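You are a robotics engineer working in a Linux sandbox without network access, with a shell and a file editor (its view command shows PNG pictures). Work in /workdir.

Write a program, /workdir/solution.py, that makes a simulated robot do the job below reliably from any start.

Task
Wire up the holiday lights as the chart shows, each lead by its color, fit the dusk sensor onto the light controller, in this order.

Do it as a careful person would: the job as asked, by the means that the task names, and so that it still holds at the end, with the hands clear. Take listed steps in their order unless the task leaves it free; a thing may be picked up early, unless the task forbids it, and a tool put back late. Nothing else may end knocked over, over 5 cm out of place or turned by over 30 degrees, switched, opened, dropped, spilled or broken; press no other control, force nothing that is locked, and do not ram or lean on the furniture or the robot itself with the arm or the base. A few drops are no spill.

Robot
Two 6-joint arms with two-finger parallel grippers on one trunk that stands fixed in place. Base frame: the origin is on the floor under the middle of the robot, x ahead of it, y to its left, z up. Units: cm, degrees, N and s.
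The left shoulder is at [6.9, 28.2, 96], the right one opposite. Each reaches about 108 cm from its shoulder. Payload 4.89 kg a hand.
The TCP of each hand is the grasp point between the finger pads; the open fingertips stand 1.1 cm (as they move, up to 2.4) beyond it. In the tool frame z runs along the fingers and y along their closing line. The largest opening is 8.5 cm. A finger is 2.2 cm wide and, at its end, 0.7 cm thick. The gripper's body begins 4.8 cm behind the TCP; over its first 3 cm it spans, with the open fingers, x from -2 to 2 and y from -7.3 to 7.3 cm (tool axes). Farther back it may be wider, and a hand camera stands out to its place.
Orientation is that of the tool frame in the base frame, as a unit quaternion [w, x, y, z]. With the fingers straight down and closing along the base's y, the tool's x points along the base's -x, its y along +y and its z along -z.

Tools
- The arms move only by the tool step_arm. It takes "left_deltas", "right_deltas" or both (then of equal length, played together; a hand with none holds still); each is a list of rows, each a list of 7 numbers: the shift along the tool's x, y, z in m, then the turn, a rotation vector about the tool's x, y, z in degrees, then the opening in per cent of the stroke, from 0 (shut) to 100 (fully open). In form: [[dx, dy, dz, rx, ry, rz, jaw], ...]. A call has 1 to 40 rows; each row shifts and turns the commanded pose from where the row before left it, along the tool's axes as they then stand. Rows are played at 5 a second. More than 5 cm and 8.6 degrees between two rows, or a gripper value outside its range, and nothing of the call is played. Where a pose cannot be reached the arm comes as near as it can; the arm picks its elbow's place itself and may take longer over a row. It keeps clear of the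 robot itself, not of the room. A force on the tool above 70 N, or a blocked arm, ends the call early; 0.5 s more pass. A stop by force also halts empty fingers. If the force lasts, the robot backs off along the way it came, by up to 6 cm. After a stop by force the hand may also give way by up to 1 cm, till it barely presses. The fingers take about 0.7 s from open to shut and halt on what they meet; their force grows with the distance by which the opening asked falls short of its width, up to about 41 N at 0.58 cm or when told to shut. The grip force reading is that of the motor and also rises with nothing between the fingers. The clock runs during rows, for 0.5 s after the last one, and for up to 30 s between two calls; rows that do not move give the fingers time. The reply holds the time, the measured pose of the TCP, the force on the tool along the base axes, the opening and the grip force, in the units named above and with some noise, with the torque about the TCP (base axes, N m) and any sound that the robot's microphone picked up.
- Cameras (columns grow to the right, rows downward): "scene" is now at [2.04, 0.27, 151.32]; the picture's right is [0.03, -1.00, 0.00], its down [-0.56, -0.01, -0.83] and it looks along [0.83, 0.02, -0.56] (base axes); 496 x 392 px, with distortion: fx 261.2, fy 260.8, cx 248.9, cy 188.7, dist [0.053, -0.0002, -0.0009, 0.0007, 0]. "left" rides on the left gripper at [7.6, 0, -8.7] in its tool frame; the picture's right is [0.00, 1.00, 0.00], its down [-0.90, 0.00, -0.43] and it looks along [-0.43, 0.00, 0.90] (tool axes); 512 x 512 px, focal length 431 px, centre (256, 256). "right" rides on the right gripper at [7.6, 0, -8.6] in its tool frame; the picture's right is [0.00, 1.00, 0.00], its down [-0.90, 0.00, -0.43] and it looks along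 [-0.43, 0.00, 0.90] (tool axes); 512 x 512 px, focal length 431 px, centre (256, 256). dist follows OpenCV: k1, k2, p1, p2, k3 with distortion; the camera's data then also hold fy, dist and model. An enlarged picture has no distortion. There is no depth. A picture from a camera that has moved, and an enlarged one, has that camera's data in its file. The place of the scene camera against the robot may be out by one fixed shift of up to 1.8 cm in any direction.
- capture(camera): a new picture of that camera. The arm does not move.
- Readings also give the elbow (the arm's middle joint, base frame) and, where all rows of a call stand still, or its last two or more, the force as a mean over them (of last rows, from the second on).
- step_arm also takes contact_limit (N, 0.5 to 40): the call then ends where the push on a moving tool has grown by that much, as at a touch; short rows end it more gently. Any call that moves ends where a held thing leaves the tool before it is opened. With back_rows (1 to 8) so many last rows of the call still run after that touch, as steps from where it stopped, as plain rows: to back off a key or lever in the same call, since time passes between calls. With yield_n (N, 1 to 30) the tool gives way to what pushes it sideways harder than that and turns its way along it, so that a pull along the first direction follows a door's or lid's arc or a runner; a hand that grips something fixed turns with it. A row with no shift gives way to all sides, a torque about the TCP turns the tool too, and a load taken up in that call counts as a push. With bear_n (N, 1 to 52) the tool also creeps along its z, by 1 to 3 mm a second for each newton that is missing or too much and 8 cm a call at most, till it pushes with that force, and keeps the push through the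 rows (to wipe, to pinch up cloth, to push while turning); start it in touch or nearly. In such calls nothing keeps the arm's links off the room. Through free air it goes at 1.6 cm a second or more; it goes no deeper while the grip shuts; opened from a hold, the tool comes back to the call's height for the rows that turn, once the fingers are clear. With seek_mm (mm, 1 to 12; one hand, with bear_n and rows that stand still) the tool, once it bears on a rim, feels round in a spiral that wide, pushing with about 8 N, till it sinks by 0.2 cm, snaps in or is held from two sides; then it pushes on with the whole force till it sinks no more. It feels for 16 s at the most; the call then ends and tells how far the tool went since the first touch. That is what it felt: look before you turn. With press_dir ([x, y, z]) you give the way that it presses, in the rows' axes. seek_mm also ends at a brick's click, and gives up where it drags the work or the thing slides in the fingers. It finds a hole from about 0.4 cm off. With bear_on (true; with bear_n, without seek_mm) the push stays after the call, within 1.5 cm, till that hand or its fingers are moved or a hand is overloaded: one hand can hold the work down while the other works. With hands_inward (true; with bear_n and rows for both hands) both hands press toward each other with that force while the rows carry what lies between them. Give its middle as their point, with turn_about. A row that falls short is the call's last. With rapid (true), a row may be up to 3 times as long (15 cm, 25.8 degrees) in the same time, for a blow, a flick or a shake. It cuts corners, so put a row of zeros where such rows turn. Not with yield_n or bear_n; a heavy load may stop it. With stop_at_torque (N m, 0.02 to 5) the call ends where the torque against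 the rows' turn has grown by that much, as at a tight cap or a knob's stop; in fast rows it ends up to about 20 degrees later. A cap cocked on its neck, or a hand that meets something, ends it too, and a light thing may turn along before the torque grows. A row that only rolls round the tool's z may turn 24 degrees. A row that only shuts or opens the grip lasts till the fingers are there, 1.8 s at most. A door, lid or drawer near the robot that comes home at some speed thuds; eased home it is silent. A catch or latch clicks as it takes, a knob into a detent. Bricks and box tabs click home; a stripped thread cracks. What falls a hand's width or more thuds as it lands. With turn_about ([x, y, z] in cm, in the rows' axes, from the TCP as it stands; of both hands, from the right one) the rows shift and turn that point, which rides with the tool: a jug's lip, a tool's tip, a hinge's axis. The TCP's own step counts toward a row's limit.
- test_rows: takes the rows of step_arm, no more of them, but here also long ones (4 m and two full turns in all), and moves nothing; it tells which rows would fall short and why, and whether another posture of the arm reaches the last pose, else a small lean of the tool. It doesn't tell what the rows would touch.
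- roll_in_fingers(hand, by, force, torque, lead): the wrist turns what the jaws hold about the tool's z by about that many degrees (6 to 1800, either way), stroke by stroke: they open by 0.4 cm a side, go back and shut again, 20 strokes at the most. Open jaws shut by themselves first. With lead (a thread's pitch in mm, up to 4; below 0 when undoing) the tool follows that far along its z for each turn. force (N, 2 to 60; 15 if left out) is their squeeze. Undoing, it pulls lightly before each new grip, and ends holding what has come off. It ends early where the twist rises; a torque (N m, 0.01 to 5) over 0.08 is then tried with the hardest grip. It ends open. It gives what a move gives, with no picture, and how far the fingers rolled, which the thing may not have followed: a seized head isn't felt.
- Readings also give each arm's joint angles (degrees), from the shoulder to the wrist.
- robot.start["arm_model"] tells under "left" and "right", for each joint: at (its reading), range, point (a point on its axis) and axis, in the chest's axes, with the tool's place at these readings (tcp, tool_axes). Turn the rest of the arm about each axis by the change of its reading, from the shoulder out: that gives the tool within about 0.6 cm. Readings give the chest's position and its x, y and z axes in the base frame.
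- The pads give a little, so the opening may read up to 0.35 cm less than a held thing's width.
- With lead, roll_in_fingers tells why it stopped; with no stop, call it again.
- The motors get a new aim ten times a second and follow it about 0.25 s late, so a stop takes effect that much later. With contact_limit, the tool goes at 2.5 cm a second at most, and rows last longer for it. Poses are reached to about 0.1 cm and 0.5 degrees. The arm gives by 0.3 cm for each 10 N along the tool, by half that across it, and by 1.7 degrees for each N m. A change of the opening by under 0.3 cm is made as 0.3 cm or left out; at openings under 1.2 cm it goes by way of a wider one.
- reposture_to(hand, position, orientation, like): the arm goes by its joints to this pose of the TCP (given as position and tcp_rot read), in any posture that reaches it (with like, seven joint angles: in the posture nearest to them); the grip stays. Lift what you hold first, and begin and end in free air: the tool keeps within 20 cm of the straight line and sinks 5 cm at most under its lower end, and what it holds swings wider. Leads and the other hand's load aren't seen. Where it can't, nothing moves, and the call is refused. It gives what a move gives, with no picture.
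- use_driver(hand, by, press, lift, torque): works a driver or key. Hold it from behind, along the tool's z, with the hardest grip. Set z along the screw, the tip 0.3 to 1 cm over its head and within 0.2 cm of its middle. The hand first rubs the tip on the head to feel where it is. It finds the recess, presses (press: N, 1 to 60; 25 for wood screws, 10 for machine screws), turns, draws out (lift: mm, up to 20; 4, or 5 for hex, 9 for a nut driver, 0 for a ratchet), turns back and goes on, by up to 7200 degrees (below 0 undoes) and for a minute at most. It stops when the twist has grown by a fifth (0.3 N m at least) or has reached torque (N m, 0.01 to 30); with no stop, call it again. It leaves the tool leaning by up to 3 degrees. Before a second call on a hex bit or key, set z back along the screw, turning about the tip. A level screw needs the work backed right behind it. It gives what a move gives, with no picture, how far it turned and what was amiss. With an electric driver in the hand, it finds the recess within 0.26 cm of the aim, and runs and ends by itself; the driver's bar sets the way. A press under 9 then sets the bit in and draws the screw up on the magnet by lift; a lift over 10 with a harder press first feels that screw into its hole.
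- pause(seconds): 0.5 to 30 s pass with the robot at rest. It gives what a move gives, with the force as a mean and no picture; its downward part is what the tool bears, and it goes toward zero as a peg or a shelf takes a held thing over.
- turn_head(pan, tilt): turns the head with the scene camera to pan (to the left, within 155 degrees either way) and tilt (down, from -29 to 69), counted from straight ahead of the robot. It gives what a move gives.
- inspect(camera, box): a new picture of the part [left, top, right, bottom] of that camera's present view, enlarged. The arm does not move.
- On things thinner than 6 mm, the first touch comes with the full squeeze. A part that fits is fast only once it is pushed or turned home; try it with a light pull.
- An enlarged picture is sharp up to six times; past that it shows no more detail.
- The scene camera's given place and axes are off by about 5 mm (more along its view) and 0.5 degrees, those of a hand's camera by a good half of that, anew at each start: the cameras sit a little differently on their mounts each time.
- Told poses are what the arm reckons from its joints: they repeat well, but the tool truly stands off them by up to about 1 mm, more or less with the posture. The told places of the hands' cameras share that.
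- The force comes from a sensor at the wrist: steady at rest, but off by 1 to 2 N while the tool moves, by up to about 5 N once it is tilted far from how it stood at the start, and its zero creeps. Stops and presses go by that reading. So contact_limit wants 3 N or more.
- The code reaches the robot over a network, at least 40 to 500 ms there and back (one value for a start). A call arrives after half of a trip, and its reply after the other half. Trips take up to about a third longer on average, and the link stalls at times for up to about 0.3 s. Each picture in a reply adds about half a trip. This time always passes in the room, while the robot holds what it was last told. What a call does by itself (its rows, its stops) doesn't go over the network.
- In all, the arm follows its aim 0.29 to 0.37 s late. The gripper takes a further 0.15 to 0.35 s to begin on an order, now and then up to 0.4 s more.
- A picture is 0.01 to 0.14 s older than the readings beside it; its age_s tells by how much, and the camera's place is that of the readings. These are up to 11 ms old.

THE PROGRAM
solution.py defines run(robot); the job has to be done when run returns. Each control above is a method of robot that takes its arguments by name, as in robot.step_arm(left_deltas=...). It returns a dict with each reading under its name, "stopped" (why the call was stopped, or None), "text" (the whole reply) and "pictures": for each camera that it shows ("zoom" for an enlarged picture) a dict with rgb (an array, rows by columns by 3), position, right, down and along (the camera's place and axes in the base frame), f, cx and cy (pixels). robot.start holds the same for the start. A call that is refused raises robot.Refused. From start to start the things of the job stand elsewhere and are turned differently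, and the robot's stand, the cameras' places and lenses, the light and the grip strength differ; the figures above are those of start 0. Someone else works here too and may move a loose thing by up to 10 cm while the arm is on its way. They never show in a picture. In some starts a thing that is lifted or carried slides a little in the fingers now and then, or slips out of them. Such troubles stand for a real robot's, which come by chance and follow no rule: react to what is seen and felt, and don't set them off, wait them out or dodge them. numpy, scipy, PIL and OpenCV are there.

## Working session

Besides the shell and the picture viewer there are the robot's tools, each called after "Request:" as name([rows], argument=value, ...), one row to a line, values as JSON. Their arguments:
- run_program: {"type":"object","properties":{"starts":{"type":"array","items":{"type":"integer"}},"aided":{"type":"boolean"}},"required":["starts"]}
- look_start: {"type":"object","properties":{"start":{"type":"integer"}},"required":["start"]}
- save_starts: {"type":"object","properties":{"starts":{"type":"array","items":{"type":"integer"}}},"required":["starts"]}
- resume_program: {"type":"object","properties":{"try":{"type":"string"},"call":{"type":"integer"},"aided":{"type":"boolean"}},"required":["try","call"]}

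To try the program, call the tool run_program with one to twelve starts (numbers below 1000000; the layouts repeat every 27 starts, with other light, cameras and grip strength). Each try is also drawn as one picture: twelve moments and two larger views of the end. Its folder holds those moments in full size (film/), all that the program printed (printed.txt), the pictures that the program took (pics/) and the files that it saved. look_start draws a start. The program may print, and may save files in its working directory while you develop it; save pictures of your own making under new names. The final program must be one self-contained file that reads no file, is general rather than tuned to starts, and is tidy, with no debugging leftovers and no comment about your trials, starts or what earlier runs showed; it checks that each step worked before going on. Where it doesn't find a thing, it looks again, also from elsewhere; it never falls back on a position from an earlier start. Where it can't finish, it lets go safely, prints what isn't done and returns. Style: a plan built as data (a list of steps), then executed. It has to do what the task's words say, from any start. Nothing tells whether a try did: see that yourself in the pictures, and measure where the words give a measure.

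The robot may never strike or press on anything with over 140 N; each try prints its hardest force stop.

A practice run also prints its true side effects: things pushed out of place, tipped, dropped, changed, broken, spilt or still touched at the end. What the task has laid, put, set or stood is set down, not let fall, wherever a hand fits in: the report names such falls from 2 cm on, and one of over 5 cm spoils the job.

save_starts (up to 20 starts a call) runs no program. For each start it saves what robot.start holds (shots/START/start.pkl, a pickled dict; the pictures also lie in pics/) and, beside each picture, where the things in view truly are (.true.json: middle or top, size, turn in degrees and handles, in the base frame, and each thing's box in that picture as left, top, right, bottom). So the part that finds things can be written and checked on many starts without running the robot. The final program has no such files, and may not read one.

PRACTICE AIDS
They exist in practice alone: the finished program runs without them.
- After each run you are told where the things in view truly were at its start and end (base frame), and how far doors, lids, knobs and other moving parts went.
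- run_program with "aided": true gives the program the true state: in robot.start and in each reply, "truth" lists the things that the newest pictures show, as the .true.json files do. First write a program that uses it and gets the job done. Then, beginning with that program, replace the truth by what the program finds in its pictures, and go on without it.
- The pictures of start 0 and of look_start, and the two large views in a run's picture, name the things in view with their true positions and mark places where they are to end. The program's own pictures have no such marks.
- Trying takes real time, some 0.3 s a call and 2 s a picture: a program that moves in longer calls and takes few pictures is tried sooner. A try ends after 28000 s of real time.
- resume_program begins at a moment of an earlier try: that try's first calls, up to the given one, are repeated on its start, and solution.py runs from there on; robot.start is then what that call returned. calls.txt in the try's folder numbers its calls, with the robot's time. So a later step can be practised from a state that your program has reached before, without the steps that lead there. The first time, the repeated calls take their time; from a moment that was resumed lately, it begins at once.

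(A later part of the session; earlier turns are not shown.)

```bash
cd /workdir; cat src/e_cell.py
```

```text
# ---------------------------------------------------------------------------------------- workcell

class Workcell:
    """Both arms and what stands on the bench: moving, looking, taking and putting."""

    def __init__(self, robot):
        self.link = Link(robot)
        self.arms = [Arm(self.link, "left"), Arm(self.link, "right")]  # the one last at work comes first
        self.sockets = {f"output {k}": place for k, place in enumerate(OUTPUTS, 1)}
        self.wired = {}
        self.chart = None
        self.edge = -TABLE_DEPTH
        self.housings = []
        self.fittings = []
        self.failed_grasps = []

    @property
    def solids(self):
        plugs = [Box(Pose(self.sockets[socket] - 2.2 * X), np.array([2.2, 0.7, 0.7])) for socket in self.wired]
        return self.housings + self.fittings + plugs + ([Box(self.chart, CHART_HALF)] if self.chart else [])

    # Moving

    def clearance(self, arm, poses, opening, load=None):
        """The least gap between the arm and the solids at these tool poses; -inf if it can't take them up."""
        hand = hand_spheres(opening)
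        if load:
            hand = np.vstack([hand, [*load.pose.p, 0.65 * load.width]])
        spheres = []
        for pose in poses:
            spare, roll, wrist = arm.posture(pose)
            if spare < 0 or abs(roll) > ROLL_LIMIT:
                return -np.inf
            spheres += [wrist, np.column_stack([pose.place(hand[:, :3]), hand[:, 3]])]
        spheres = np.vstack(spheres)
        return min((box.distance(spheres[:, :3]) - spheres[:, 3]).min() for box in self.solids + [UNDER_TABLE])

    def route(self, arm, goal, opening):
        """The shortest of a few ways to a goal that keeps well clear, or else the clearest."""
        def exits(pose):
            def raised(start, height):
                return start.shifted(max(height - start.p[2], 0) * Z)

            def in_front(start):
                return start.shifted(min(LANE - start.p[0], 0) * X)

            back = pose.backed(10)
            ways = [[pose], [pose, raised(pose, 18)], [pose, back], [pose, back, raised(back, 34)]]
            return ways + [way + [in_front(way[-1])] for way in ways] + [[pose, pose.backed(25)]]

        def length(way):
            return np.linalg.norm(np.diff([pose.p for pose in way], axis=0), axis=1).sum() + 0.1 * len(way)

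        def gap(way):
            steps = [pose for here, there in itertools.pairwise(way) for pose in arm.way(here, there, 2.0)]
            return self.clearance(arm, steps[1:] or steps, opening, arm.load)

        wanted = min(2.0, *(max(self.clearance(arm, [pose], opening, arm.load), 0) for pose in (arm.pose, goal))) - 0.2
        best = (-np.inf, None)
        for way in sorted((out + back[::-1] for out in exits(arm.pose) for back in exits(goal)), key=length):
            best = max(best, (gap(way), way), key=lambda pair: pair[0])
            if best[0] >= wanted:
                break
        if best[0] < min(wanted, 0.2):
            raise Setback("there is no clear way for the arm")
        return best[1][1:]

    def travel(self, arm, goal, opening=None):
        """Bring an arm to a pose, with the other out of its way; gently, if it carries something."""
        self.arms.sort(key=lambda other: other is not arm)
        self.retire(self.arms[1])
        self.move(arm, goal, opening)

    def move(self, arm, goal, opening=None):
        if opening is not None and opening < arm.opening:
            arm.grip(opening)
        way = self.route(arm, goal, arm.width)
        if not (arm.go(*way, stride=2.0, guard=CARRY_GUARD) if arm.load else arm.go(*way)):
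            raise Setback(f"the {arm.name} arm was stopped on its way")
        if opening is not None and opening > arm.opening:
            arm.grip(opening)

    def retire(self, arm):
        if np.linalg.norm(arm.pose.p - arm.rest.p) > 2:
            self.move(arm, arm.rest)

    # Looking

    def look(self, arm):
        picture = self.link.call("capture", camera=arm.name)["pictures"][arm.name]
        told = Pose(picture["position"], np.column_stack([picture[axis] for axis in ("right", "down", "along")]))
        tool = arm.pose
        fingers = [tool.place(sphere[:3] + corners(sphere[3] + 0.1)) for sphere in hand_spheres(arm.width)
                   if sphere[2] > -6 and sphere[3] <= 1]
        return View(picture["rgb"], arm.bench.inverse() @ told @ arm.mount, picture["f"],
                    np.array([picture["cx"], picture["cy"]]) - 0.5, fingers, self.solids, self.edge)

    def looks(self, aims):
        """Views, one by one, for those aims (point, distance, heading, pitch) that an arm can take up."""
        for point, distance, heading, pitch in aims:
            poses = [looking_at(point, distance, attitude(heading, pitch + more)) for more in (0, 8, 16)]
            for pose, arm in itertools.product(poses, self.arms):
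                if arm.posture(pose)[0] > 2 and self.clearance(arm, [pose], STROKE) > 2:
                    self.travel(arm, pose, STROKE)
                    yield self.look(arm)
                    break

    def find(self, kind, colour, views):
        supports = self.housings + [POST_SHOULDER] if kind is Sensor else []
        return [thing for view in views for thing in kind.find(view, colour, supports)]

    def look_closer(self, thing):
        """The clearest sighting of a doubtful thing from close by, as a list; empty if it isn't there."""
        sightings = []
        aims = [(thing.pose.p, distance, heading, pitch)
                for distance in (26, 40) for heading, pitch in ((0, -12), (40, 5), (-40, 5))]
        for view in itertools.islice(self.looks(aims), 2):
            sightings = distinct(sightings + [seen for seen in self.find(type(thing), thing.colour, [view])
                                              if np.linalg.norm(seen.pose.p - thing.pose.p) < thing.doubt])
            if sightings and sightings[0].misfit < thing.clear_misfit:
                break
        return sightings[:1]

    def search(self, kind, colour, near, count=1):
        """Look over the table, outward from a place, till so many things are found: those and the views."""
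        rows = (-6, 14) if kind is Sensor else (-6,)
        places = [np.array([x, y, 0]) for x in rows for y in near[1] + np.arange(-112, 113, 28) if abs(y) < WORK_WIDTH]
        places.sort(key=lambda place: np.linalg.norm(place - near))
        aims = [(place, 44, 0, 8) for place in places] + [(place + (4, 14, 0), 36, 0, -8) for place in places]
        things, views = [], []
        for view in self.looks(aims):
            views.append(view)
            for seen in self.find(kind, colour, [view]):
                if len(things) < count and len(distinct(things + [seen])) > len(things):
                    things = distinct(things + ([seen] if seen.misfit < kind.clear_misfit else self.look_closer(seen)))
            if len(things) == count:
                break
        return things, views

    def bare_spots(self, views, colours, ideal, room):
        """Places on the table with so much room from leads of these colours, roomy ones near an ideal first."""
        spots = lattice(np.arange(self.edge + 5, 14, 1.5), np.arange(-WORK_WIDTH, WORK_WIDTH + 1, 2.0), 0).reshape(-1, 3)
        rooms = np.max([view.room(spots, colours) for view in views], 0)
        order = np.argsort(np.linalg.norm(spots - ideal, axis=1) - 5 * np.minimum(rooms, room + 2))
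        return spots[order][rooms[order] > room]

    # Taking and putting

    def can_grasp(self, arm, grasp, thing, margin=0.35, reach=0.3):
        """Whether an arm gets to a grasp with a margin from the solids, and with some reach to spare."""
        way = (grasp.backed(back) for back in np.linspace(0, HOVER, 5))
        return arm.posture(grasp)[0] > reach and self.clearance(arm, way, thing.opening) > margin

    def choose(self, thing, goals, firm=False, acceptable=lambda goal: True):
        """An arm and a grasp that take a thing and can hold it at one of the goals, with that goal."""
        ups = np.reshape([goal.R[2] for goal in goals], (-1, 3))
        refused = set()
        for grasp in thing.grasps(firm):
            if any(grasp.is_near(failed, 0.7, 20) for failed in self.failed_grasps[-4:]):
                continue
            hold = thing.pose.inverse() @ grasp
            from_above = np.flatnonzero((ups @ hold.R[:, 2] < -0.64) & (np.abs(ups @ hold.R[:, 1]) < 0.15))
            for arm in self.arms:
                if len(from_above) and self.can_grasp(arm, grasp, thing):
                    for k in from_above:
                        if k not in refused and self.can_grasp(arm, goals[k] @ hold, thing, reach=2.0):
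                            if acceptable(goals[k]):
                                return arm, grasp, goals[k]
                            refused.add(k)
        return None

    def within_reach(self, things):
        return [thing for thing in things if self.choose(thing, [thing.pose])]

    def take(self, thing, goals, **demands):
        """Go over a thing, look again from close by and pick it up: gives the arm and the goal it suits."""
        for _ in range(4):
            choice = self.choose(thing, goals, **demands)
            if not choice:
                raise Awkward(f"no grasp suits the {thing}")
            arm, grasp, goal = choice
            self.travel(arm, grasp.backed(HOVER), thing.opening)
            sightings = self.find(type(thing), thing.colour, [self.look(arm)])
            if not sightings:
                raise Awkward(f"the {thing} is not seen from close by")
            before = thing.pose
            thing = nearest(sightings, before.p)
            grasp = thing.pose @ before.inverse() @ grasp
            if thing.pose.is_near(before, 1.2, 20) and self.can_grasp(arm, grasp, thing, margin=0.2, reach=0.1):
                self.pinch(arm, grasp, thing)
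                return arm, goal
        raise Awkward(f"the {thing} is seen elsewhere each time")

    def pinch(self, arm, grasp, thing):
        """Lower the fingers round a thing, shut them and lift; a second time higher, to clear a cable."""
        for rise in (0.0, CABLE_WIDTH):
            arrived = rise or arm.go(grasp.backed(2.2), guard=TOUCH)
            if arrived and not arm.go(grasp.backed(rise), stride=0.2, guard=TOUCH):
                arm.go(arm.pose.backed(0.1))
            if grasp.local(arm.pose.p)[2] < -0.7:
                break
            arm.grip(0)
            if abs(arm.width - thing.width) < min(0.2, 0.6 * thing.width):
                held = arm.pose.inverse() @ thing.pose
                arm.origin = thing.pose
                arm.load = replace(thing, pose=Pose(held.p * (1, 0, 1), grasp.R.T @ thing.pose.R), level=0.0)
                up = Z if thing.level else grasp.R[:, 2] / grasp.R[2, 2]
                if not arm.go(arm.pose.shifted(LIFT * up), guard=CARRY_GUARD):
                    raise Setback(f"the {thing} is held back")
                return
            arm.grip(thing.opening)
        self.failed_grasps.append(grasp)
        raise Awkward(f"the fingers did not get hold of the {thing}")

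    def lay_down(self, arm, goal):
        """Carry the load to a resting pose on the table, set it down and let go."""
        tool = goal @ arm.load.pose.inverse()
        self.carry(arm, tool.shifted(LIFT * Z))
        if arm.go(tool.shifted(1.2 * Z), guard=TOUCH):
            arm.go(tool, stride=0.2, guard=TOUCH)
        self.release(arm)

    def carry(self, arm, tool):
        """Bring the load to a tool pose; a lead goes by the lane, where its cable stays clear of the sockets."""
        if arm.load.colour in LEAD_COLOURS and abs(tool.p[1] - arm.pose.p[1]) > 3:
            for pose in (arm.pose, tool):
                if pose.p[0] > LANE + 1:
                    self.move(arm, Pose([LANE, pose.p[1], max(pose.p[2], arm.pose.p[2])], pose.R))
        self.move(arm, tool)

    def release(self, arm):
        if arm.strain.any():
            arm.go(arm.pose, stride=0.3)
        opening, arm.load = arm.load.opening, None
        arm.grip(opening)
        arm.go(arm.pose.backed(HOVER), stride=1.0)

    def enter(self, arm, seat):
        """Bring the load before its seat and feel for the way in, till it has gone in some way."""
        fit = arm.load.fit
        tool = seat @ arm.load.pose.inverse()
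        sideways = tool.R[:, 1] * np.sign(tool.R[1, 1])
        self.carry(arm, tool.shifted(-(fit.length + 2) * fit.inward))
        for a, b in fit.offsets:
            mouth = tool.shifted(a * sideways + b * np.cross(fit.inward, sideways) - fit.length * fit.inward)
            arm.go(mouth.shifted(-0.8 * fit.inward), stride=0.3, guard=CARRY_GUARD)
            arm.tare, self.link.heard = arm.force, ""
            depths = (-0.3,) if fit.spiral else (-0.4, fit.length + 1)
            arm.go(*(mouth.shifted(depth * fit.inward) for depth in depths), stride=0.12, guard=fit.probe)
            if fit.spiral:
                arm.seek(fit.inward, fit.probe, fit.spiral)
            depth = (arm.pose.p - mouth.p) @ fit.inward
            if "snap" in self.link.heard or depth > fit.entry:
                return
            arm.go(arm.pose.shifted(-(depth + 0.8) * fit.inward), stride=0.3)
        raise Setback(f"the {arm.load} did not find its way in")

    def push_home(self, arm):
        """Push the load on till it snaps in; True if it then stands a light pull."""
        inward = arm.load.fit.inward
        if "snap" not in self.link.heard:
            arm.bear(inward, FIRM_PUSH, 0.9)
        if "snap" not in self.link.heard:
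            return False
        return arm.bear(-inward, TEST_PULL, 0.5) and "pop" not in self.link.heard

    def press_down(self, top):
        """Press on a point with the shut fingertips; True if something snaps in."""
        for arm, pitch in itertools.product(self.arms, range(0, 41, 5)):
            high, low = (Pose(top + (fingertip(0) + rise) * Z, attitude(0, pitch)) for rise in (2.5, -0.4))
            if arm.posture(high)[0] > 1 and self.clearance(arm, [high, low], 0) > 0.5:
                self.travel(arm, high, 0)
                arm.tare, self.link.heard = arm.force, ""
                if not arm.go(low, stride=0.15, guard=TOUCH):
                    arm.bear(-Z, FIRM_PUSH, 1.0)
                arm.go(high, stride=0.4)
                return "snap" in self.link.heard
        return False

    def let_go(self, arm):
        """Leave a hand empty and raised. Its load goes back to where it lay, or else down on the spot."""
        with suppress(Setback):
            if arm.load:
                self.lay_down(arm, arm.origin)
        with suppress(Setback):
            if arm.load:
                height = arm.pose.place(arm.load.pose.p)[2]
                arm.go(arm.pose.shifted(-height * Z), stride=0.25, guard=TOUCH)
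                self.release(arm)
        with suppress(Setback):
            if arm.opening < Cable.opening:
                arm.grip(Plug.opening)
            if arm.pose.p[2] < HOVER:
                arm.go(arm.pose.backed(HOVER), stride=1.0)
```

```bash
cd /workdir; cat src/d_arm.py src/c_things.py; cat dev/stress.py
```

```text
# -------------------------------------------------------------------------------------------- arms

class Link:
    """The robot, with its newest readings and what it has heard."""

    def __init__(self, robot):
        self.robot = robot
        self.readings = robot.start
        self.heard = ""

    def call(self, tool, **arguments):
        try:
            reply = getattr(self.robot, tool)(**arguments)
        except self.robot.Refused as refusal:
            raise Setback(f"{tool} was refused: {refusal}") from refusal
        self.readings = {**self.readings, **reply}
        self.heard += str(reply.get("heard") or "")
        return reply


class Arm:
    """One arm, with the bench's pose and its camera's seat as that arm has measured them."""

    def __init__(self, link, name):
        self.link = link
        self.name = name
        self.side = 1 if name == "left" else -1
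        self.bench = Pose()
        self.mount = Pose()
        self.opening = STROKE
        self.strain = np.zeros(3)  # how far the commanded pose has been driven past the measured one
        self.tare = np.zeros(3)
        self.load = None  # the thing in the fingers, with its pose in the tool frame
        self.origin = None  # the pose in which that thing lay

    def read(self, what):
        return self.link.readings[f"{self.name}_{what}"]

    @property
    def pose(self):
        w, x, y, z = self.read("tcp_rot")
        return self.bench.inverse() @ Pose(self.read("position"), Rotation.from_quat([x, y, z, w]).as_matrix())

    @property
    def width(self):
        return self.read("grip_width")

    @property
    def force(self):
        return np.array(self.read("ft_force")) @ self.bench.R

    @property
    def rest(self):
        return self.bench.inverse() @ Pose([50, 50 * self.side, 106], attitude(0, 10))

    def posture(self, pose):
        """For a tool pose: the reach to spare, the last joint's angle, and the wrist as spheres."""
        shoulder = self.bench.local(SHOULDER * (1, self.side, 1))
        last = pose.backed(HAND_LENGTH).p
        span = max(np.linalg.norm((last - shoulder)[:2]), ARM_OFFSET)
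        ahead, across, _ = turn(Z, bearing(last - shoulder) + self.side * np.degrees(np.arcsin(ARM_OFFSET / span))).T
        axis = unit(np.cross(pose.R[:, 2], across))
        middle = last - WRIST_LENGTH * axis
        spare = ARM_LENGTH - np.hypot((middle - shoulder) @ ahead, (middle - shoulder)[2])
        centres = [(last + middle) / 2, middle - 2 * axis] + [middle + k * self.side * across for k in (0, 5, 10, 14, 18)]
        return spare, bearing(-axis @ pose.R), np.column_stack([centres, np.full(len(centres), WRIST_RADIUS)])

    def way(self, start, end, stride):
        """Poses from one pose to another, turning the way round that the last joint can go."""
        roll = self.posture(end)[1] - self.posture(start)[1]
        if abs(roll) < 100:
            return start.way_to(end, stride)
        stops = [start] + [Pose(start.p + k * (end.p - start.p), turn(Z, k * roll) @ start.R) for k in (1 / 3, 2 / 3)]
        return [pose for here, there in zip(stops, stops[1:] + [end]) for pose in here.way_to(there, stride)]

    def row(self, shift=(0, 0, 0), twist=(0, 0, 0)):
        return [float(v) for v in (*np.divide(shift, 100), *twist, 100 * self.opening / STROKE)]

    def play(self, rows, **options):
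        """Play rows; True if they all ran."""
        for first in range(0, len(rows), 40):
            reply = self.link.call("step_arm", **{f"{self.name}_deltas": rows[first:first + 40]}, **options)
            if reply["stopped"]:
                self.strain = np.zeros(3)
                self.link.call("pause", seconds=1.0)
            if self.load and self.width < 0.4 * self.load.width:
                lost, self.load = self.load, None
                raise Setback(f"the {lost} slipped out of the fingers")
            if reply["stopped"]:
                return False
        return True

    def go(self, *poses, stride=4.0, guard=None):
        """Move through poses, stopping at a push of the guard's size; True if it got there."""
        path = [self.pose.shifted(self.strain)]
        for pose in poses:
            path += self.way(path[-1], pose, stride)
        self.strain = np.zeros(3)
        moves = [here.inverse() @ there for here, there in itertools.pairwise(path)]
        rows = [self.row(move.p, move.twist()) for move in moves] + [self.row()]
        return self.play(rows, contact_limit=guard) if guard else self.play(rows)

    def grip(self, opening):
        self.opening = opening
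        self.play([self.row()] * 4)

    def seek(self, direction, force, width):
        """Bear on a rim and feel round in a spiral till the tool sinks."""
        self.play([self.row()] * 3, bear_n=force, seek_mm=10 * width, press_dir=(direction @ self.pose.R).tolist())

    def bear(self, direction, force, travel):
        """Creep one way, giving way to the sides, till the tool pushes with a force or something is heard.

        False if it goes the whole travel without that.
        """
        start, heard = self.pose.p, self.link.heard
        for _ in range(30):
            here, felt = self.pose, self.force - self.tare
            missing = force + felt @ direction
            if missing <= 0 or self.link.heard != heard:
                return True
            if np.linalg.norm(here.p - start) > travel:
                break
            aside = felt - felt @ direction * direction
            step = np.clip(missing / STIFFNESS, 0.05, 0.3) * direction + 0.4 * aside / STIFFNESS
            if not self.play([self.row(step @ here.R), self.row()]):
                return True
            self.strain += step - (self.pose.p - here.p)
        return False


# ------------------------------------------------------------------------------------ loose things

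@dataclass
class Fit:
    """How a part goes home.

    Pushed inward with the probe's force, it goes deeper than the entry only where it has found its way in.
    It feels for that at the offsets (along the closing line and across it), and round each in a spiral.
    """
    inward: np.ndarray
    length: float
    probe: float
    entry: float
    offsets: list
    spiral: float = 0.0


@dataclass
class Thing:
    """Something loose that rests at a level: on the table or on top of a box."""
    colour: str
    pose: Pose
    level: float = 0.0
    misfit: float = 0.0

    def __str__(self):
        return f"{self.colour} {type(self).__name__.lower()}"

    @classmethod
    def find(cls, view, colour, supports=()):
        """All things of this kind and colour in a picture."""
        mask = cls.silhouette(view, colour)
        depth = cv2.distanceTransform(mask.astype(np.uint8), cv2.DIST_L2, 5) / view.scale(view.ground)
        _, _, stats, middles = cv2.connectedComponentsWithStats((depth > 0.48).astype(np.uint8))

        def fitted(pixel, level, rest, headings):
            place = view.on_plane(pixel, Z, level + rest.p[2])
            guesses = [cls(colour, Pose(place, turn(Z, heading) @ rest.R), level) for heading in headings]
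            return cls.match(view, mask, guesses[0].telling(view) | view.colours["wood"], guesses)

        found = []
        for pixel in middles[1:][np.argsort(-stats[1:, cv2.CC_STAT_AREA])][:6]:
            under = [box.top for box in supports if box.distance(view.on_plane(pixel, Z, box.top + 1.4)) < 1.6]
            usual, *others = (fitted(pixel, level, *rest) for level in [0.0] + under for rest in cls.rests)
            found.append(min([usual, *others], key=lambda thing: thing.misfit + 0.06 * (thing is not usual)))
        return distinct(thing for thing in found if thing.misfit < cls.worst_misfit)

    @classmethod
    def match(cls, view, mask, known, guesses):
        """Shift and turn the best guesses till their outline fits a mask, and give the one that fits best."""
        scale = view.scale(guesses[0].pose.p)
        span = np.arange(-3.4, 3.41, 0.1)
        offsets = lattice(span, span, 0)[..., :2]
        pixels = view.project(guesses[0].pose.p) + scale * offsets[np.linalg.norm(offsets, axis=-1) < span[-1]]
        seen, weight = (lookup(image, pixels) for image in (mask, known))

        def moved(thing, v):
            return replace(thing, pose=Pose(thing.pose.p + (v[0], v[1], 0), turn(Z, 30 * v[2]) @ thing.pose.R))

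        def cover(thing, part, swell):
            return expit((swell - outside(pixels, view.project(thing.pose.place(part))) / scale) / 0.04)

        def differences(thing, swell):
            drawing = np.zeros(len(pixels))
            for value, part in thing.parts(view):
                drawing += (value - drawing) * cover(thing, part, swell)
            return weight * (drawing - seen)

        def errors(v, thing):
            return np.append(differences(moved(thing, v), 0.15 * np.tanh(v[3] / 0.15)), [v[2], 20 * v[3]])

        guesses = sorted(guesses, key=lambda guess: np.square(differences(guess, 0)).sum())[:4]
        fits = [least_squares(errors, np.zeros(4), args=(guess,), ftol=1e-3, max_nfev=25) for guess in guesses]
        fit, guess = min(zip(fits, guesses), key=lambda pair: pair[0].cost)
        best = moved(guess, fit.x)
        area, near = (np.max([cover(best, part, swell) for _, part in best.parts(view)], 0) for swell in (0, 0.45))
        return replace(best, misfit=(near @ fit.fun[:-2] ** 2 + 0.5 * (1 - weight) @ area + 1) / (area.sum() + 1))

    def restings(self, spot, heading, rest=0):
        """Poses in which it can be laid on a spot of the table, those nearest to a heading first."""
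        pose, _ = self.rests[rest]
        return [Pose(spot + pose.p, turn(Z, heading + spin) @ pose.R) for spin in sorted(range(-150, 181, 30), key=abs)]

    def along(self, places, pitches):
        """Approaches (offset, heading, pitch) with the fingers on either side of its x axis."""
        axis = self.pose.R[:, 0]
        return [(place * axis, bearing(axis) + flip, pitch)
                for place, flip, pitch in itertools.product(places, (0, 180), pitches)]

    def grasps(self, firm):
        """Tool poses that take it by its sides, the handiest first; if asked, only those firm enough to push with."""
        tips = corners([1.1, self.width / 2, 0]) + fingertip(self.width) * Z
        for offset, *angles in self.approaches() + ([] if firm else self.makeshifts()):
            grasp = Pose(self.pose.p + offset, attitude(*angles)).backed(self.depth)
            lacking = self.level + 0.1 - grasp.place(tips)[:, 2].min()
            yield grasp.backed(max(lacking, 0) / -grasp.R[2, 2])


class Plug(Thing):
    width, opening, depth = 2 * PLUG_HALF[1], 2.9, 1.8
    clear_misfit, worst_misfit, doubt = 0.13, 0.3, 2.5
    fit = Fit(X, PIN_LENGTH, probe=20.0, entry=0.33,
              offsets=[(0, 0.06), (0, 0.3), (0, -0.18), (0, 0.55), (0.25, 0.1), (-0.25, 0.1), (0, 0.8), (0, -0.42)])
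    rests = [(Pose(PLUG_HALF[2] * Z), range(0, 360, 30))]
    body = np.vstack([corners(PLUG_HALF - 0.13 * (1 - axis)) for axis in (X, Y, Z)])
    boot = turned((0.52, -1.4), (0.33, -2.4))[:, ::-1]
    cable = turned((0.2, -2.4), (0.2, -4.5))[:, ::-1]
    pin = turned((0.27, 1.4), (0.27, 2.4))[:, ::-1]

    @staticmethod
    def telling(view):
        """The pixels that tell whether it is there."""
        return view.table & (view.ground[..., 0] < 16) & ~view.sensor

    @classmethod
    def silhouette(cls, view, colour):
        return view.colours[colour] & cls.telling(view)

    def parts(self, _view):
        return [(1.0, self.body), (1.0, self.boot), (1.0, self.cable), (0.4, self.pin)]

    def approaches(self):
        return self.along([-0.3], (15, 24, 32, 5, -10, -25))

    def makeshifts(self):
        return self.along([-1.2, 1.2], (15, 0, 30, -15, -30, 40, -40))


class Cable(Thing):
    """A short stretch of a lead, with x along it. The pads sink in by half its width."""
    width, opening, depth = CABLE_WIDTH / 2, 2.0, 2.2
    rests = [(Pose(CABLE_WIDTH / 2 * Z), [0])]

    @classmethod
    def find(cls, view, colour, supports=()):
        """The stretches that are straight and have room for a finger on either side."""
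        points = lead_points([view], [colour])
        found = []
        for near in cKDTree(points).query_ball_point(points[::10], 2.0):
            if len(near) > 20:
                spreads, axes = np.linalg.eigh(np.cov(points[near].T))
                pose = Pose(points[near].mean(0), turn(Z, (bearing(axes[:, 2]) + 45) % 180 - 45))
                found.append(cls(colour, pose, misfit=spreads[1] / spreads[2]))
        sides = np.array([stretch.pose.place([1.4 * Y, -1.4 * Y]) for stretch in found])
        rooms = view.room(sides, LEAD_COLOURS).min(1) if found else []
        return [stretch for stretch, room in zip(found, rooms) if stretch.misfit < 0.05 and room > 0.7]

    def approaches(self):
        return self.along([0.0], (15, 0, 30, -15, 40))

    def makeshifts(self):
        return []


class Sensor(Thing):
    width, opening, depth = 2 * SENSOR_RADIUS, 4.6, 1.3
    clear_misfit, worst_misfit, doubt = 0.08, 0.5, 15.0
    fit = Fit(-Z, POST_LENGTH, probe=10.0, entry=0.65, offsets=[(0, 0), (0, 0.4), (0, -0.4)], spiral=0.7)
    rests = [(Pose(SENSOR_HALF * Z), [0]), (Pose(SENSOR_RADIUS * Z, turn(Y, 90)), range(0, 360, 30)),
             (Pose(SENSOR_HALF * Z, turn(Y, 180)), [0])]
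    body = turned((1.5, -SENSOR_HALF), (SENSOR_RADIUS, -1.2), (SENSOR_RADIUS, 1.15), (1.45, SENSOR_HALF))
    dome = turned((1.05, SENSOR_HALF), (0.85, 1.65), (0.4, 1.8))

    @staticmethod
    def silhouette(view, colour):
        """One on the blue body and two on the dome."""
        core = filled(view.colours[colour])
        body = filled(grown(core, 5) & (view.contrasts[1] > 0.4) | core)
        shaded = core & ~view.colours[colour] & (view.contrasts[2] > -1.0)
        dome = opened(view.colours["white"] & (core | grown(core, 21) & view.table) | shaded, 5)
        return np.maximum(body, 2 * dome) * (view.ground[..., 0] < TABLE_DEPTH)

    @property
    def on_post(self):
        return np.linalg.norm(self.pose.p - SENSOR_SEAT) < 1.5

    def telling(self, view):
        return view.unhidden(self.pose.p)

    def parts(self, view):
        """What is drawn of it, from the back to the front."""
        parts = [(1.0, self.body), (2.0, self.dome)]
        return parts if self.pose.local(view.pose.p)[2] > SENSOR_HALF else parts[::-1]

    def ways(self, rise, pitches, leans=(0,), step=10):
        axis = self.pose.R[:, 2]
        if abs(axis[2]) < 0.5:
            return [(0 * Z, heading, pitch) for pitch in pitches for heading in (bearing(axis), bearing(-axis))]
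        ways = itertools.product([rise * Z], range(-180, 180, step), pitches, leans)
        return sorted(ways, key=lambda way: abs(way[1]) / 6 + abs(way[2] - 15))

    def approaches(self):
        return self.ways(0.2, (15, 25, 5, 33, -15, -25))

    def makeshifts(self):
        steep = [sign * pitch for pitch in range(20, 47, 2) for sign in (1, -1)]
        return self.ways(0.7, range(-42, 43, 7)) + self.ways(1.3, steep, (0, 6, -6), step=3)


def nearest(things, place):
    return min(things, key=lambda thing: np.linalg.norm(thing.pose.p - place))


def distinct(things):
    """The clearest sighting of each thing, the clearest first."""
    things = sorted(things, key=lambda thing: thing.misfit)
    return [thing for k, thing in enumerate(things)
            if all(np.linalg.norm(thing.pose.p - other.pose.p) > 1.3 for other in things[:k])]



# ---- dev stress: injected faults
_RNG = [None]
def _rng():
    if _RNG[0] is None: _RNG[0] = np.random.default_rng(int(_J[0].link.robot.start['pictures']['scene']['rgb'].sum()))
    return _RNG[0]
_BUDGET = dict(slip=2, tug=1, sensor=1, slide=1)
_connect = Job.connect
def _con(self, colour, socket):
    if _BUDGET['tug'] and self.tethers(colour) and _rng().random() < 0.4:
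        _BUDGET['tug'] -= 1; self.free_up(colour, socket)
    _connect(self, colour, socket)
Job.connect = _con
_play = Arm.play
def _pl(self, rows, **o):
    kind = 'sensor' if isinstance(self.load, Sensor) else 'slip'
    if self.load and o.get('contact_limit') == CARRY_GUARD and _BUDGET[kind] and _rng().random() < (0.2 if kind == 'sensor' else 0.06) and (kind != 'sensor' or self.pose.p[2] < 8):
        _BUDGET[kind] -= 1
        n = int(_rng().integers(1, min(len(rows), 3 if kind == 'sensor' else 99)))
        _play(self, rows[:n], **o); _log('SETBACK INJECT slip', self.pose.p)
        load, self.load = self.load, None
        self.grip(load.width + 1.0); self.go(self.pose.backed(2.0)); self.grip(0); self.load = load
        return _play(self, [self.row()])
    return _play(self, rows, **o)
Arm.play = _pl
_entries = Workcell.enter
def _en(self, arm, seat):
    if _BUDGET['slide'] and _rng().random() < 0.2:
        _BUDGET['slide'] -= 1; a = _rng().uniform(0, 6.28); d = 0.5 * np.array([np.cos(a), 0, np.sin(a)])
        arm.load.pose = arm.load.pose.shifted(d); _log('SETBACK INJECT slide', -d)
    return _entries(self, arm, seat)
Workcell.enter = _en
```

Request:
run_program(starts=[1021,1048,1031,1059,1064,1066,1044,1049])

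```text
start 1021: the program ran to its end; ended at 1670 s after 610 calls; force stops 0; side effects: none; picture: runs/026_start1021/film.png
truly, at the start (base frame, cm): red lead middle [64.3, 10.0, 73.4]; red plug middle [67.4, 23.5, 73.7], turned -60.0 degrees; red plug middle [77.4, 6.2, 73.7], turned -59.0 degrees; white lead middle [65.0, 32.7, 73.7]; white plug middle [75.0, 42.3, 73.7], turned -93.0 degrees; white plug middle [73.8, 22.3, 73.7], turned -93.0 degrees; black lead middle [66.3, -8.6, 73.4]; black plug middle [77.5, -1.0, 73.8], turned -104.0 degrees; black plug middle [73.6, -20.2, 73.7], turned -101.0 degrees; light controller middle [88.0, 10.0, 77.2], turned -90.0 degrees; dusk sensor middle [86.2, -29.0, 74.4], turned 174.0 degrees
truly, at the end (base frame, cm): red lead middle [79.3, 31.6, 76.4]; white lead middle [75.2, -4.2, 75.0]; white plug middle [81.5, -13.0, 76.8], turned -91.0 degrees; white plug middle [81.6, 9.9, 76.8], turned -89.0 degrees; black lead middle [75.7, 15.5, 75.7]; black plug middle [81.6, 4.0, 76.8], turned 89.0 degrees; light controller middle [88.0, 10.0, 77.2], turned -90.0 degrees
Done.

start 1048: the program ran to its end; ended at 1388 s after 557 calls; force stops 0; side effects: none; picture: runs/026_start1048/film.png
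truly, at the start (base frame, cm): red lead middle [64.3, 10.0, 73.4]; red plug middle [67.4, 23.5, 73.7], turned -60.0 degrees; red plug middle [77.4, 6.2, 73.7], turned -59.0 degrees; white lead middle [65.0, 32.7, 73.7]; white plug middle [75.0, 42.3, 73.7], turned -93.0 degrees; white plug middle [73.8, 22.3, 73.7], turned -93.0 degrees; black lead middle [66.3, -8.6, 73.4]; black plug middle [77.5, -1.0, 73.8], turned -104.0 degrees; black plug middle [73.6, -20.2, 73.7], turned -101.0 degrees; light controller middle [88.0, 10.0, 77.2], turned -90.0 degrees; dusk sensor middle [86.2, -29.0, 74.4], turned 174.0 degrees
truly, at the end (base frame, cm): red lead middle [74.7, 28.8, 74.5]; red plug middle [81.5, 16.0, 76.7], turned 89.0 degrees; red plug middle [81.5, 43.4, 76.8], turned 31.0 degrees; white lead middle [72.6, -2.8, 76.2]; white plug middle [81.5, -13.0, 76.8], turned -91.0 degrees; white plug middle [81.5, 9.9, 76.8], turned -89.0 degrees; black lead middle [73.7, 17.1, 74.4]; black plug middle [81.6, 30.5, 76.8], turned -90.0 degrees; black plug middle [81.5, 4.0, 76.7], turned -90.0 degrees; light controller middle [88.0, 10.0, 77.2], turned -90.0 degrees
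Done.

start 1031: the program ran to its end; ended at 1008 s after 381 calls; force stops 0; side effects: none; picture: runs/026_start1031/film.png
truly, at the start (base frame, cm): red lead middle [66.5, -5.6, 73.3]; red plug middle [73.1, 6.5, 73.7], turned -75.0 degrees; red plug middle [78.3, -12.8, 73.7], turned -75.0 degrees; white lead middle [65.2, 19.4, 73.3]; white plug middle [68.4, 32.8, 73.7], turned -60.0 degrees; white plug middle [78.5, 15.6, 73.7], turned -60.0 degrees; black lead middle [71.0, -28.3, 73.3]; black plug middle [79.4, -17.2, 73.7], turned -83.0 degrees; black plug middle [81.7, -37.1, 73.7], turned -83.0 degrees; light controller middle [88.0, 0.0, 77.2], turned -90.0 degrees; dusk sensor middle [95.1, -12.2, 74.4], turned -6.0 degrees
truly, at the end (base frame, cm): red lead middle [73.7, 19.7, 75.2]; red plug middle [81.6, 33.5, 76.8], turned -90.0 degrees; red plug middle [81.6, 6.0, 76.8], turned -90.0 degrees; white lead middle [76.3, -14.9, 74.8]; white plug middle [81.5, -23.0, 76.8], turned -90.0 degrees; white plug middle [81.6, -0.1, 76.8], turned -89.0 degrees; black lead middle [74.9, 9.2, 74.7]; black plug middle [81.6, -6.0, 76.8], turned -91.0 degrees; black plug middle [81.6, 20.5, 76.8], turned -90.0 degrees; light controller middle [88.0, 0.0, 77.2], turned -90.0 degrees
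Done.

start 1059: the program ran to its end; ended at 735 s after 265 calls; force stops 0; side effects: none; picture: runs/026_start1059/film.png
truly, at the start (base frame, cm): red lead middle [72.3, 5.1, 73.3]; red plug middle [83.6, 13.1, 73.7], turned -101.0 degrees; red plug middle [79.8, -6.6, 73.7], turned -101.0 degrees; white lead middle [61.4, 26.3, 72.4]; white plug middle [67.7, 38.6, 73.7], turned -74.0 degrees; white plug middle [73.2, 19.4, 73.7], turned -74.0 degrees; black lead middle [69.8, -22.3, 73.3]; black plug middle [81.9, -15.7, 73.7], turned -108.0 degrees; black plug middle [75.9, -34.7, 73.7], turned -108.0 degrees; light controller middle [93.0, 5.0, 77.2], turned -90.0 degrees
truly, at the end (base frame, cm): red lead middle [78.7, 24.7, 75.1]; white lead middle [80.0, -9.5, 74.8]; white plug middle [86.5, -18.0, 76.8], turned -90.0 degrees; white plug middle [86.6, 4.9, 76.8], turned -89.0 degrees; black lead middle [79.5, 14.0, 74.8]; black plug middle [86.6, -1.0, 76.8], turned -91.0 degrees; light controller middle [93.0, 5.0, 77.2], turned -90.0 degrees
Done.

start 1064: the program ran to its end; ended at 657 s after 259 calls; force stops 0; side effects: none; picture: runs/026_start1064/film.png
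truly, at the start (base frame, cm): red lead middle [65.0, 3.0, 73.3]; red plug middle [77.1, 9.7, 73.7], turned -107.0 degrees; red plug middle [71.1, -9.4, 73.7], turned -107.0 degrees; white lead middle [67.0, 32.9, 73.3]; white plug middle [78.7, 40.4, 73.7], turned -104.0 degrees; white plug middle [74.0, 20.9, 73.7], turned -104.0 degrees; black lead middle [66.7, -20.2, 73.3]; black plug middle [78.6, -11.2, 73.7], turned -103.0 degrees; black plug middle [74.2, -30.7, 73.7], turned -103.0 degrees; light controller middle [88.0, 0.0, 77.2], turned -90.0 degrees
truly, at the end (base frame, cm): red lead middle [73.7, 19.7, 75.2]; white lead middle [78.1, -8.0, 77.6]; white plug middle [81.6, -23.0, 76.8], turned -91.0 degrees; black lead middle [74.1, 8.5, 75.0]; light controller middle [88.0, 0.0, 77.2], turned -90.0 degrees
Done.

start 1066: the program ran to its end; ended at 757 s after 308 calls; force stops 0; side effects: none; picture: runs/026_start1066/film.png
truly, at the start (base frame, cm): red lead middle [66.5, 8.8, 73.3]; red plug middle [73.1, 21.0, 73.7], turned -75.0 degrees; red plug middle [78.4, 1.7, 73.7], turned -75.0 degrees; white lead middle [58.0, 17.0, 72.9]; white plug middle [67.8, 26.7, 73.7], turned -92.0 degrees; white plug middle [67.1, 6.7, 73.7], turned -92.0 degrees; black lead middle [73.8, -29.3, 73.3]; black plug middle [77.4, -15.9, 73.7], turned -61.0 degrees; black plug middle [87.0, -33.5, 73.7], turned -61.0 degrees; light controller middle [88.0, 0.0, 77.2], turned -90.0 degrees
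truly, at the end (base frame, cm): red lead middle [73.7, 19.7, 75.2]; white lead middle [74.2, -13.9, 74.9]; white plug middle [81.5, -23.0, 76.7], turned -92.0 degrees; white plug middle [81.5, -0.1, 76.8], turned -89.0 degrees; black lead middle [74.4, 9.0, 74.8]; light controller middle [88.0, 0.0, 77.2], turned -90.0 degrees
Done.

start 1044: the program ran to its end; ended at 609 s after 255 calls; force stops 0; side effects: none; picture: runs/026_start1044/film.png
truly, at the start (base frame, cm): red lead middle [67.7, -21.1, 73.3]; red plug middle [77.6, -11.4, 73.7], turned -92.0 degrees; red plug middle [76.9, -31.4, 73.7], turned -92.0 degrees; white lead middle [68.8, 11.6, 73.3]; white plug middle [78.0, 22.0, 73.7], turned -88.0 degrees; white plug middle [78.8, 2.0, 73.7], turned -88.0 degrees; black lead middle [72.2, -47.3, 73.3]; black plug middle [80.0, -35.8, 73.7], turned -81.0 degrees; black plug middle [83.3, -55.6, 73.7], turned -80.0 degrees; light controller middle [88.0, -20.0, 77.2], turned -90.0 degrees
truly, at the end (base frame, cm): red lead middle [73.7, -0.2, 75.2]; red plug middle [81.6, 13.5, 76.8], turned -90.0 degrees; red plug middle [81.6, -14.0, 76.8], turned -90.0 degrees; white lead middle [76.3, -34.8, 74.8]; white plug middle [81.6, -43.0, 76.8], turned -90.0 degrees; white plug middle [81.6, -20.0, 76.8], turned -89.0 degrees; black lead middle [74.7, -10.9, 74.7]; black plug middle [81.6, -26.0, 76.8], turned -91.0 degrees; light controller middle [88.0, -20.0, 77.2], turned -90.0 degrees
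Done.

start 1049: the program ran to its end; ended at 838 s after 304 calls; force stops 0; side effects: none; picture: runs/026_start1049/film.png
truly, at the start (base frame, cm): red lead middle [63.5, 9.1, 73.3]; red plug middle [76.9, 12.4, 73.7], turned -123.0 degrees; red plug middle [66.1, -4.4, 73.7], turned -123.0 degrees; white lead middle [58.0, 17.3, 73.1]; white plug middle [68.6, 26.2, 73.7], turned -96.0 degrees; white plug middle [66.4, 6.3, 73.7], turned -97.0 degrees; black lead middle [60.4, -12.0, 73.2]; black plug middle [73.5, -7.3, 73.7], turned -117.0 degrees; black plug middle [64.5, -25.2, 73.7], turned -117.0 degrees; light controller middle [88.0, 0.0, 77.2], turned -90.0 degrees; dusk sensor middle [82.1, -31.7, 74.4], turned 127.0 degrees
truly, at the end (base frame, cm): red lead middle [73.7, 19.7, 75.1]; red plug middle [81.6, 33.5, 76.8], turned -90.0 degrees; red plug middle [81.6, 6.0, 76.8], turned -90.0 degrees; white lead middle [76.7, -9.3, 75.6]; white plug middle [81.6, -23.0, 76.8], turned -91.0 degrees; black lead middle [73.6, 6.5, 76.7]; black plug middle [81.6, -6.0, 76.8], turned -91.0 degrees; black plug middle [81.6, 20.5, 76.8], turned -90.0 degrees; light controller middle [88.0, 0.0, 77.2], turned -90.0 degrees
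Done.
```

View /workdir/runs/026_start1021/film.png

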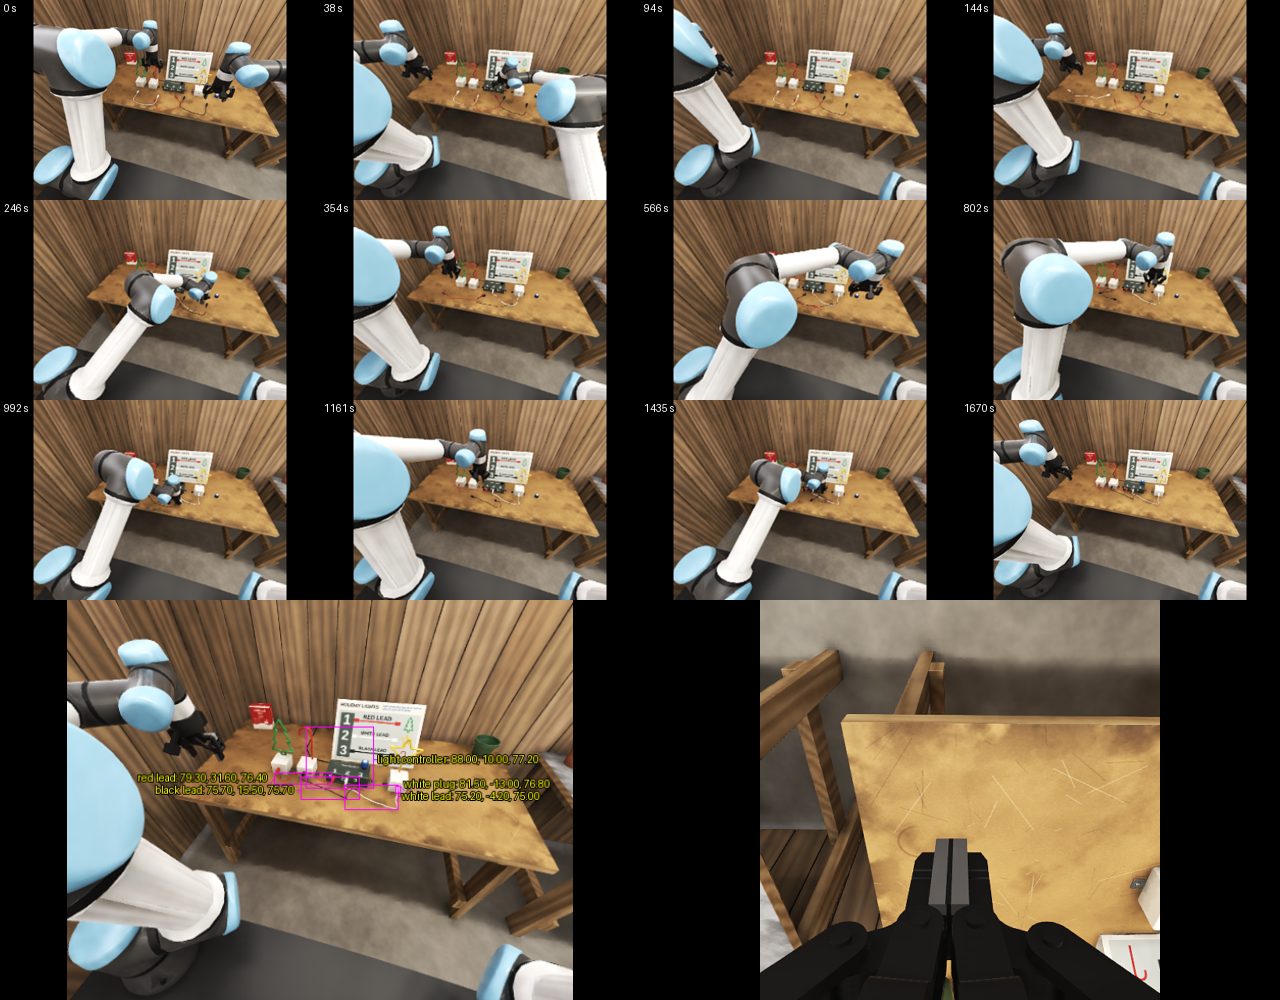

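```bash
cd /workdir; python dev/sum.py 026; ls runs/026_start1021 runs/026_start1021/film | grep -v pkl
```

```text
026_start1021 ^^ok1 ^ok1 ^
  !367 v35 red output 1: the fingers did not get hold of the red plug; + 
  !401 v38 red output 1: unwind; ^^
  !552 v45 red output 1: the fingers did not get hold of the red plug; 
  !561 v46 red output 1: unwind; ^
  !640 v51 red output 1: the red plug is not seen from close by; ^ok1 ^ok3 ^
  !903 v64 black output 3: the black plug is not seen from close by; + TUG ^^NO1 
  !1058 v77 black output 3: the black plug did not go home; (re80)^NO1 
  !1134 v80 black output 3: the black plug did not go home; (re84)^NO1 
  !1215 v84 black output 3: the black plug did not go home; (re87)^NO1 
  !1290 v87 black output 3: the black plug did not go home; 
  !1338 v92 black output 3: the black plug is not seen from close by; TUG ^^ok1 ^ok1 ^NO1 pressTrue
026_start1031 ^ok1 ^ok1 ^^ok1 ^ok1 ^^ok1 ^ok1 
  !639 v50 fit dusk sensor: the blue sensor is held back; + (re61)^
  !746 v61 fit dusk sensor: the right arm was stopped on its way; 
  !789 v64 fit dusk sensor: the blue sensor is held back; + ^^ok1
026_start1044 ^ok1 ^ok1 ^^ok1 ^ok1 ^^ok1 ^ok1 ^ok0
026_start1048 ^^ok1 ^ok1 ^
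  !354 v34 red output 1: the fingers did not get hold of the red plug; + 
  !386 v37 red output 1: unwind; ^^^ok1 ^ok1 
  !681 v49 draw black free: the fingers did not get hold of the black plug; ^
  !808 v68 draw black free: the left arm was stopped on its way; ^
  !920 v82 draw black free: the right arm was stopped on its way; ^ok1 
  !1116 v108 black cane: no black plug lies within reach; + TUG ^^ok1 ^ok1
026_start1049 ^^^ok1 ^ok1 ^^ok1 ^ok1 ^^ok1 ^ok1 ^ok1
026_start1059 ^ok1 ^ok1 ^^ok1 ^ok1 ^^ok1 ^ok1 ^^ok0
026_start1064 ^ok1 ^ok1 ^^ok1 ^ok1 ^^ok1 ^ok1 ^ok1
026_start1066 ^^ok1 ^ok1 ^^ok1 ^ok1 ^^ok1 ^ok1 ^^ok1
runs/026_start1021:
calls.txt
film
film.png
log.txt
pics
printed.txt
solution.py

runs/026_start1021/film:
00_0s.png
01_38s.png
02_94s.png
03_144s.png
04_246s.png
05_354s.png
06_566s.png
07_802s.png
08_992s.png
09_1161s.png
10_1435s.png
11_1670s.png
```

```bash
cd /workdir; grep -v '    \. ' runs/026_start1031/log.txt | awk '$1+0>=590 || 1' | tail -n 95 | cut -c1-220
```

```text
[505]  take black plug [-15.34 -35.77   0.7 ] hd-70 up1 mis0.05
[512]   look 40 right
[512]    found black plug [-15.41 -35.76   0.7 ] hd-71 up1 mis0.06
[526]  took right hold [-0.25 -0.    2.36] goal [-1.4 20.5  3.8] 0
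[552]  push [-4.4 20.5  3.8]
[567]  push_home True snap [5.6 2.3 0.1]
[573] STEP check the wiring cpu16
[581]   look 41 left
[584]   look 42 left
[587]   look 43 left
[589]   look 44 left
[591]   look 45 left
[594]   look 46 left
[594] STEP fit the dusk sensor cpu17
[606]   look 47 right
[606]    found blue sensor [ 12.09 -12.12   1.4 ] hd-1 up1 mis0.06
[610]   look 48 right
[610]  take blue sensor [ 12.09 -12.12   1.4 ] hd-1 up1 mis0.06
[617]   look 49 right
[617]    found blue sensor [ 12.05 -12.14   1.4 ] hd10 up1 mis0.46
[622]   look 50 right
[622]    found blue sensor [ 12.03 -12.13   1.4 ] hd16 up1 mis0.46
[639] SETBACK the blue sensor is held back
[639] PRINT fit the dusk sensor: the blue sensor is held back
[639]  let_go
[651] STEP fit the dusk sensor cpu23
[656]   look 51 right
[656]    found blue sensor [ 12.02 -12.18   1.4 ] hd-2 up1 mis0.06
[660]   look 52 right
[660]  take blue sensor [ 12.02 -12.18   1.4 ] hd-2 up1 mis0.06
[667]   look 53 right
[667]    found blue sensor [ 11.96 -12.17   1.4 ] hd10 up1 mis0.46
[671]   look 54 right
[671]    found blue sensor [ 11.94 -12.22   1.4 ] hd-13 up1 mis0.45
[674]   look 55 right
[674]    found blue sensor [ 11.97 -12.2    1.4 ] hd7 up1 mis0.45
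[678]   look 56 right
[678]    found blue sensor [ 11.9  -12.18   1.4 ] hd8 up1 mis0.46
[693] SETBACK the blue sensor is held back
[693] PRINT fit the dusk sensor: the blue sensor is held back
[693]  let_go
[705] STEP fit the dusk sensor cpu30
[710]   look 57 right
[710]    found blue sensor [ 12.06 -12.24   1.4 ] hd-1 up1 mis0.07
[714]   look 58 right
[714]  take blue sensor [ 12.06 -12.24   1.4 ] hd-1 up1 mis0.07
[722]   look 59 right
[722]    found blue sensor [ 11.97 -12.27   1.4 ] hd6 up1 mis0.45
[725]   look 60 right
[725]    found blue sensor [ 11.93 -12.28   1.4 ] hd-13 up1 mis0.45
[729]   look 61 right
[729]    found blue sensor [ 11.93 -12.27   1.4 ] hd-12 up1 mis0.45
[742]  took right hold [ 0.21 -0.    2.03] goal [  6.6 -40.    1.4] 0
[746] SETBACK the right arm was stopped on its way
[746] PRINT fit the dusk sensor: the right arm was stopped on its way
[746]  let_go
[757] STEP fit the dusk sensor cpu35
[762]   look 62 right
[762]    found blue sensor [ 11.96 -12.36   1.4 ] hd-1 up1 mis0.07
[766]   look 63 right
[766]  take blue sensor [ 11.96 -12.36   1.4 ] hd-1 up1 mis0.07
[774]   look 64 right
[774]    found blue sensor [ 11.89 -12.4    1.4 ] hd-3 up1 mis0.42
[789] SETBACK the blue sensor is held back
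[789] PRINT fit the dusk sensor: the blue sensor is held back
[789]  let_go
[801] STEP fit the dusk sensor cpu37
[806]   look 65 right
[806]    found blue sensor [ 11.92 -12.36   1.4 ] hd-2 up1 mis0.07
[810]   look 66 right
[810]  take blue sensor [ 11.92 -12.36   1.4 ] hd-2 up1 mis0.07
[818]   look 67 right
[818]    found blue sensor [ 11.86 -12.42   1.4 ] hd-6 up1 mis0.42
[833] SETBACK the blue sensor is held back
[833] PRINT fit the dusk sensor: the blue sensor is held back
[833]  let_go
[845] STEP fit the dusk sensor cpu39
[850]   look 68 right
[850]    found blue sensor [ 11.8  -12.47   1.4 ] hd-2 up1 mis0.06
[854]   look 69 right
[854]  take blue sensor [ 11.8  -12.47   1.4 ] hd-2 up1 mis0.06
[862]   look 70 right
[862]    found blue sensor [ 11.78 -12.47   1.4 ] hd-1 up1 mis0.27
[875]  took right hold [0.45 0.   2.53] goal [  6.6 -40.    1.4] 0
[902]  push [  6.6 -40.    5.8]
[916]   look 71 right
[916]    found blue sensor [  6.72 -39.99   1.4 ] hd5 up1 mis0.04
[916]  take blue sensor [  6.72 -39.99   1.4 ] hd5 up1 mis0.04
[922]   look 72 right
[922]    found blue sensor [  6.64 -40.02   1.4 ] hd-1 up1 mis0.04
[934]  took right hold [ 0.06 -0.    1.43] goal [ 7.  -7.   8.6] 0
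[961]  push [ 7.  -7.  11.8]
[992]  push_home True snap [-0.7 -0.4 -2.4]
[1002]   look 73 right
[1002]    found blue sensor [ 6.95 -6.98  8.6 ] hd0 up1 mis0.06
```

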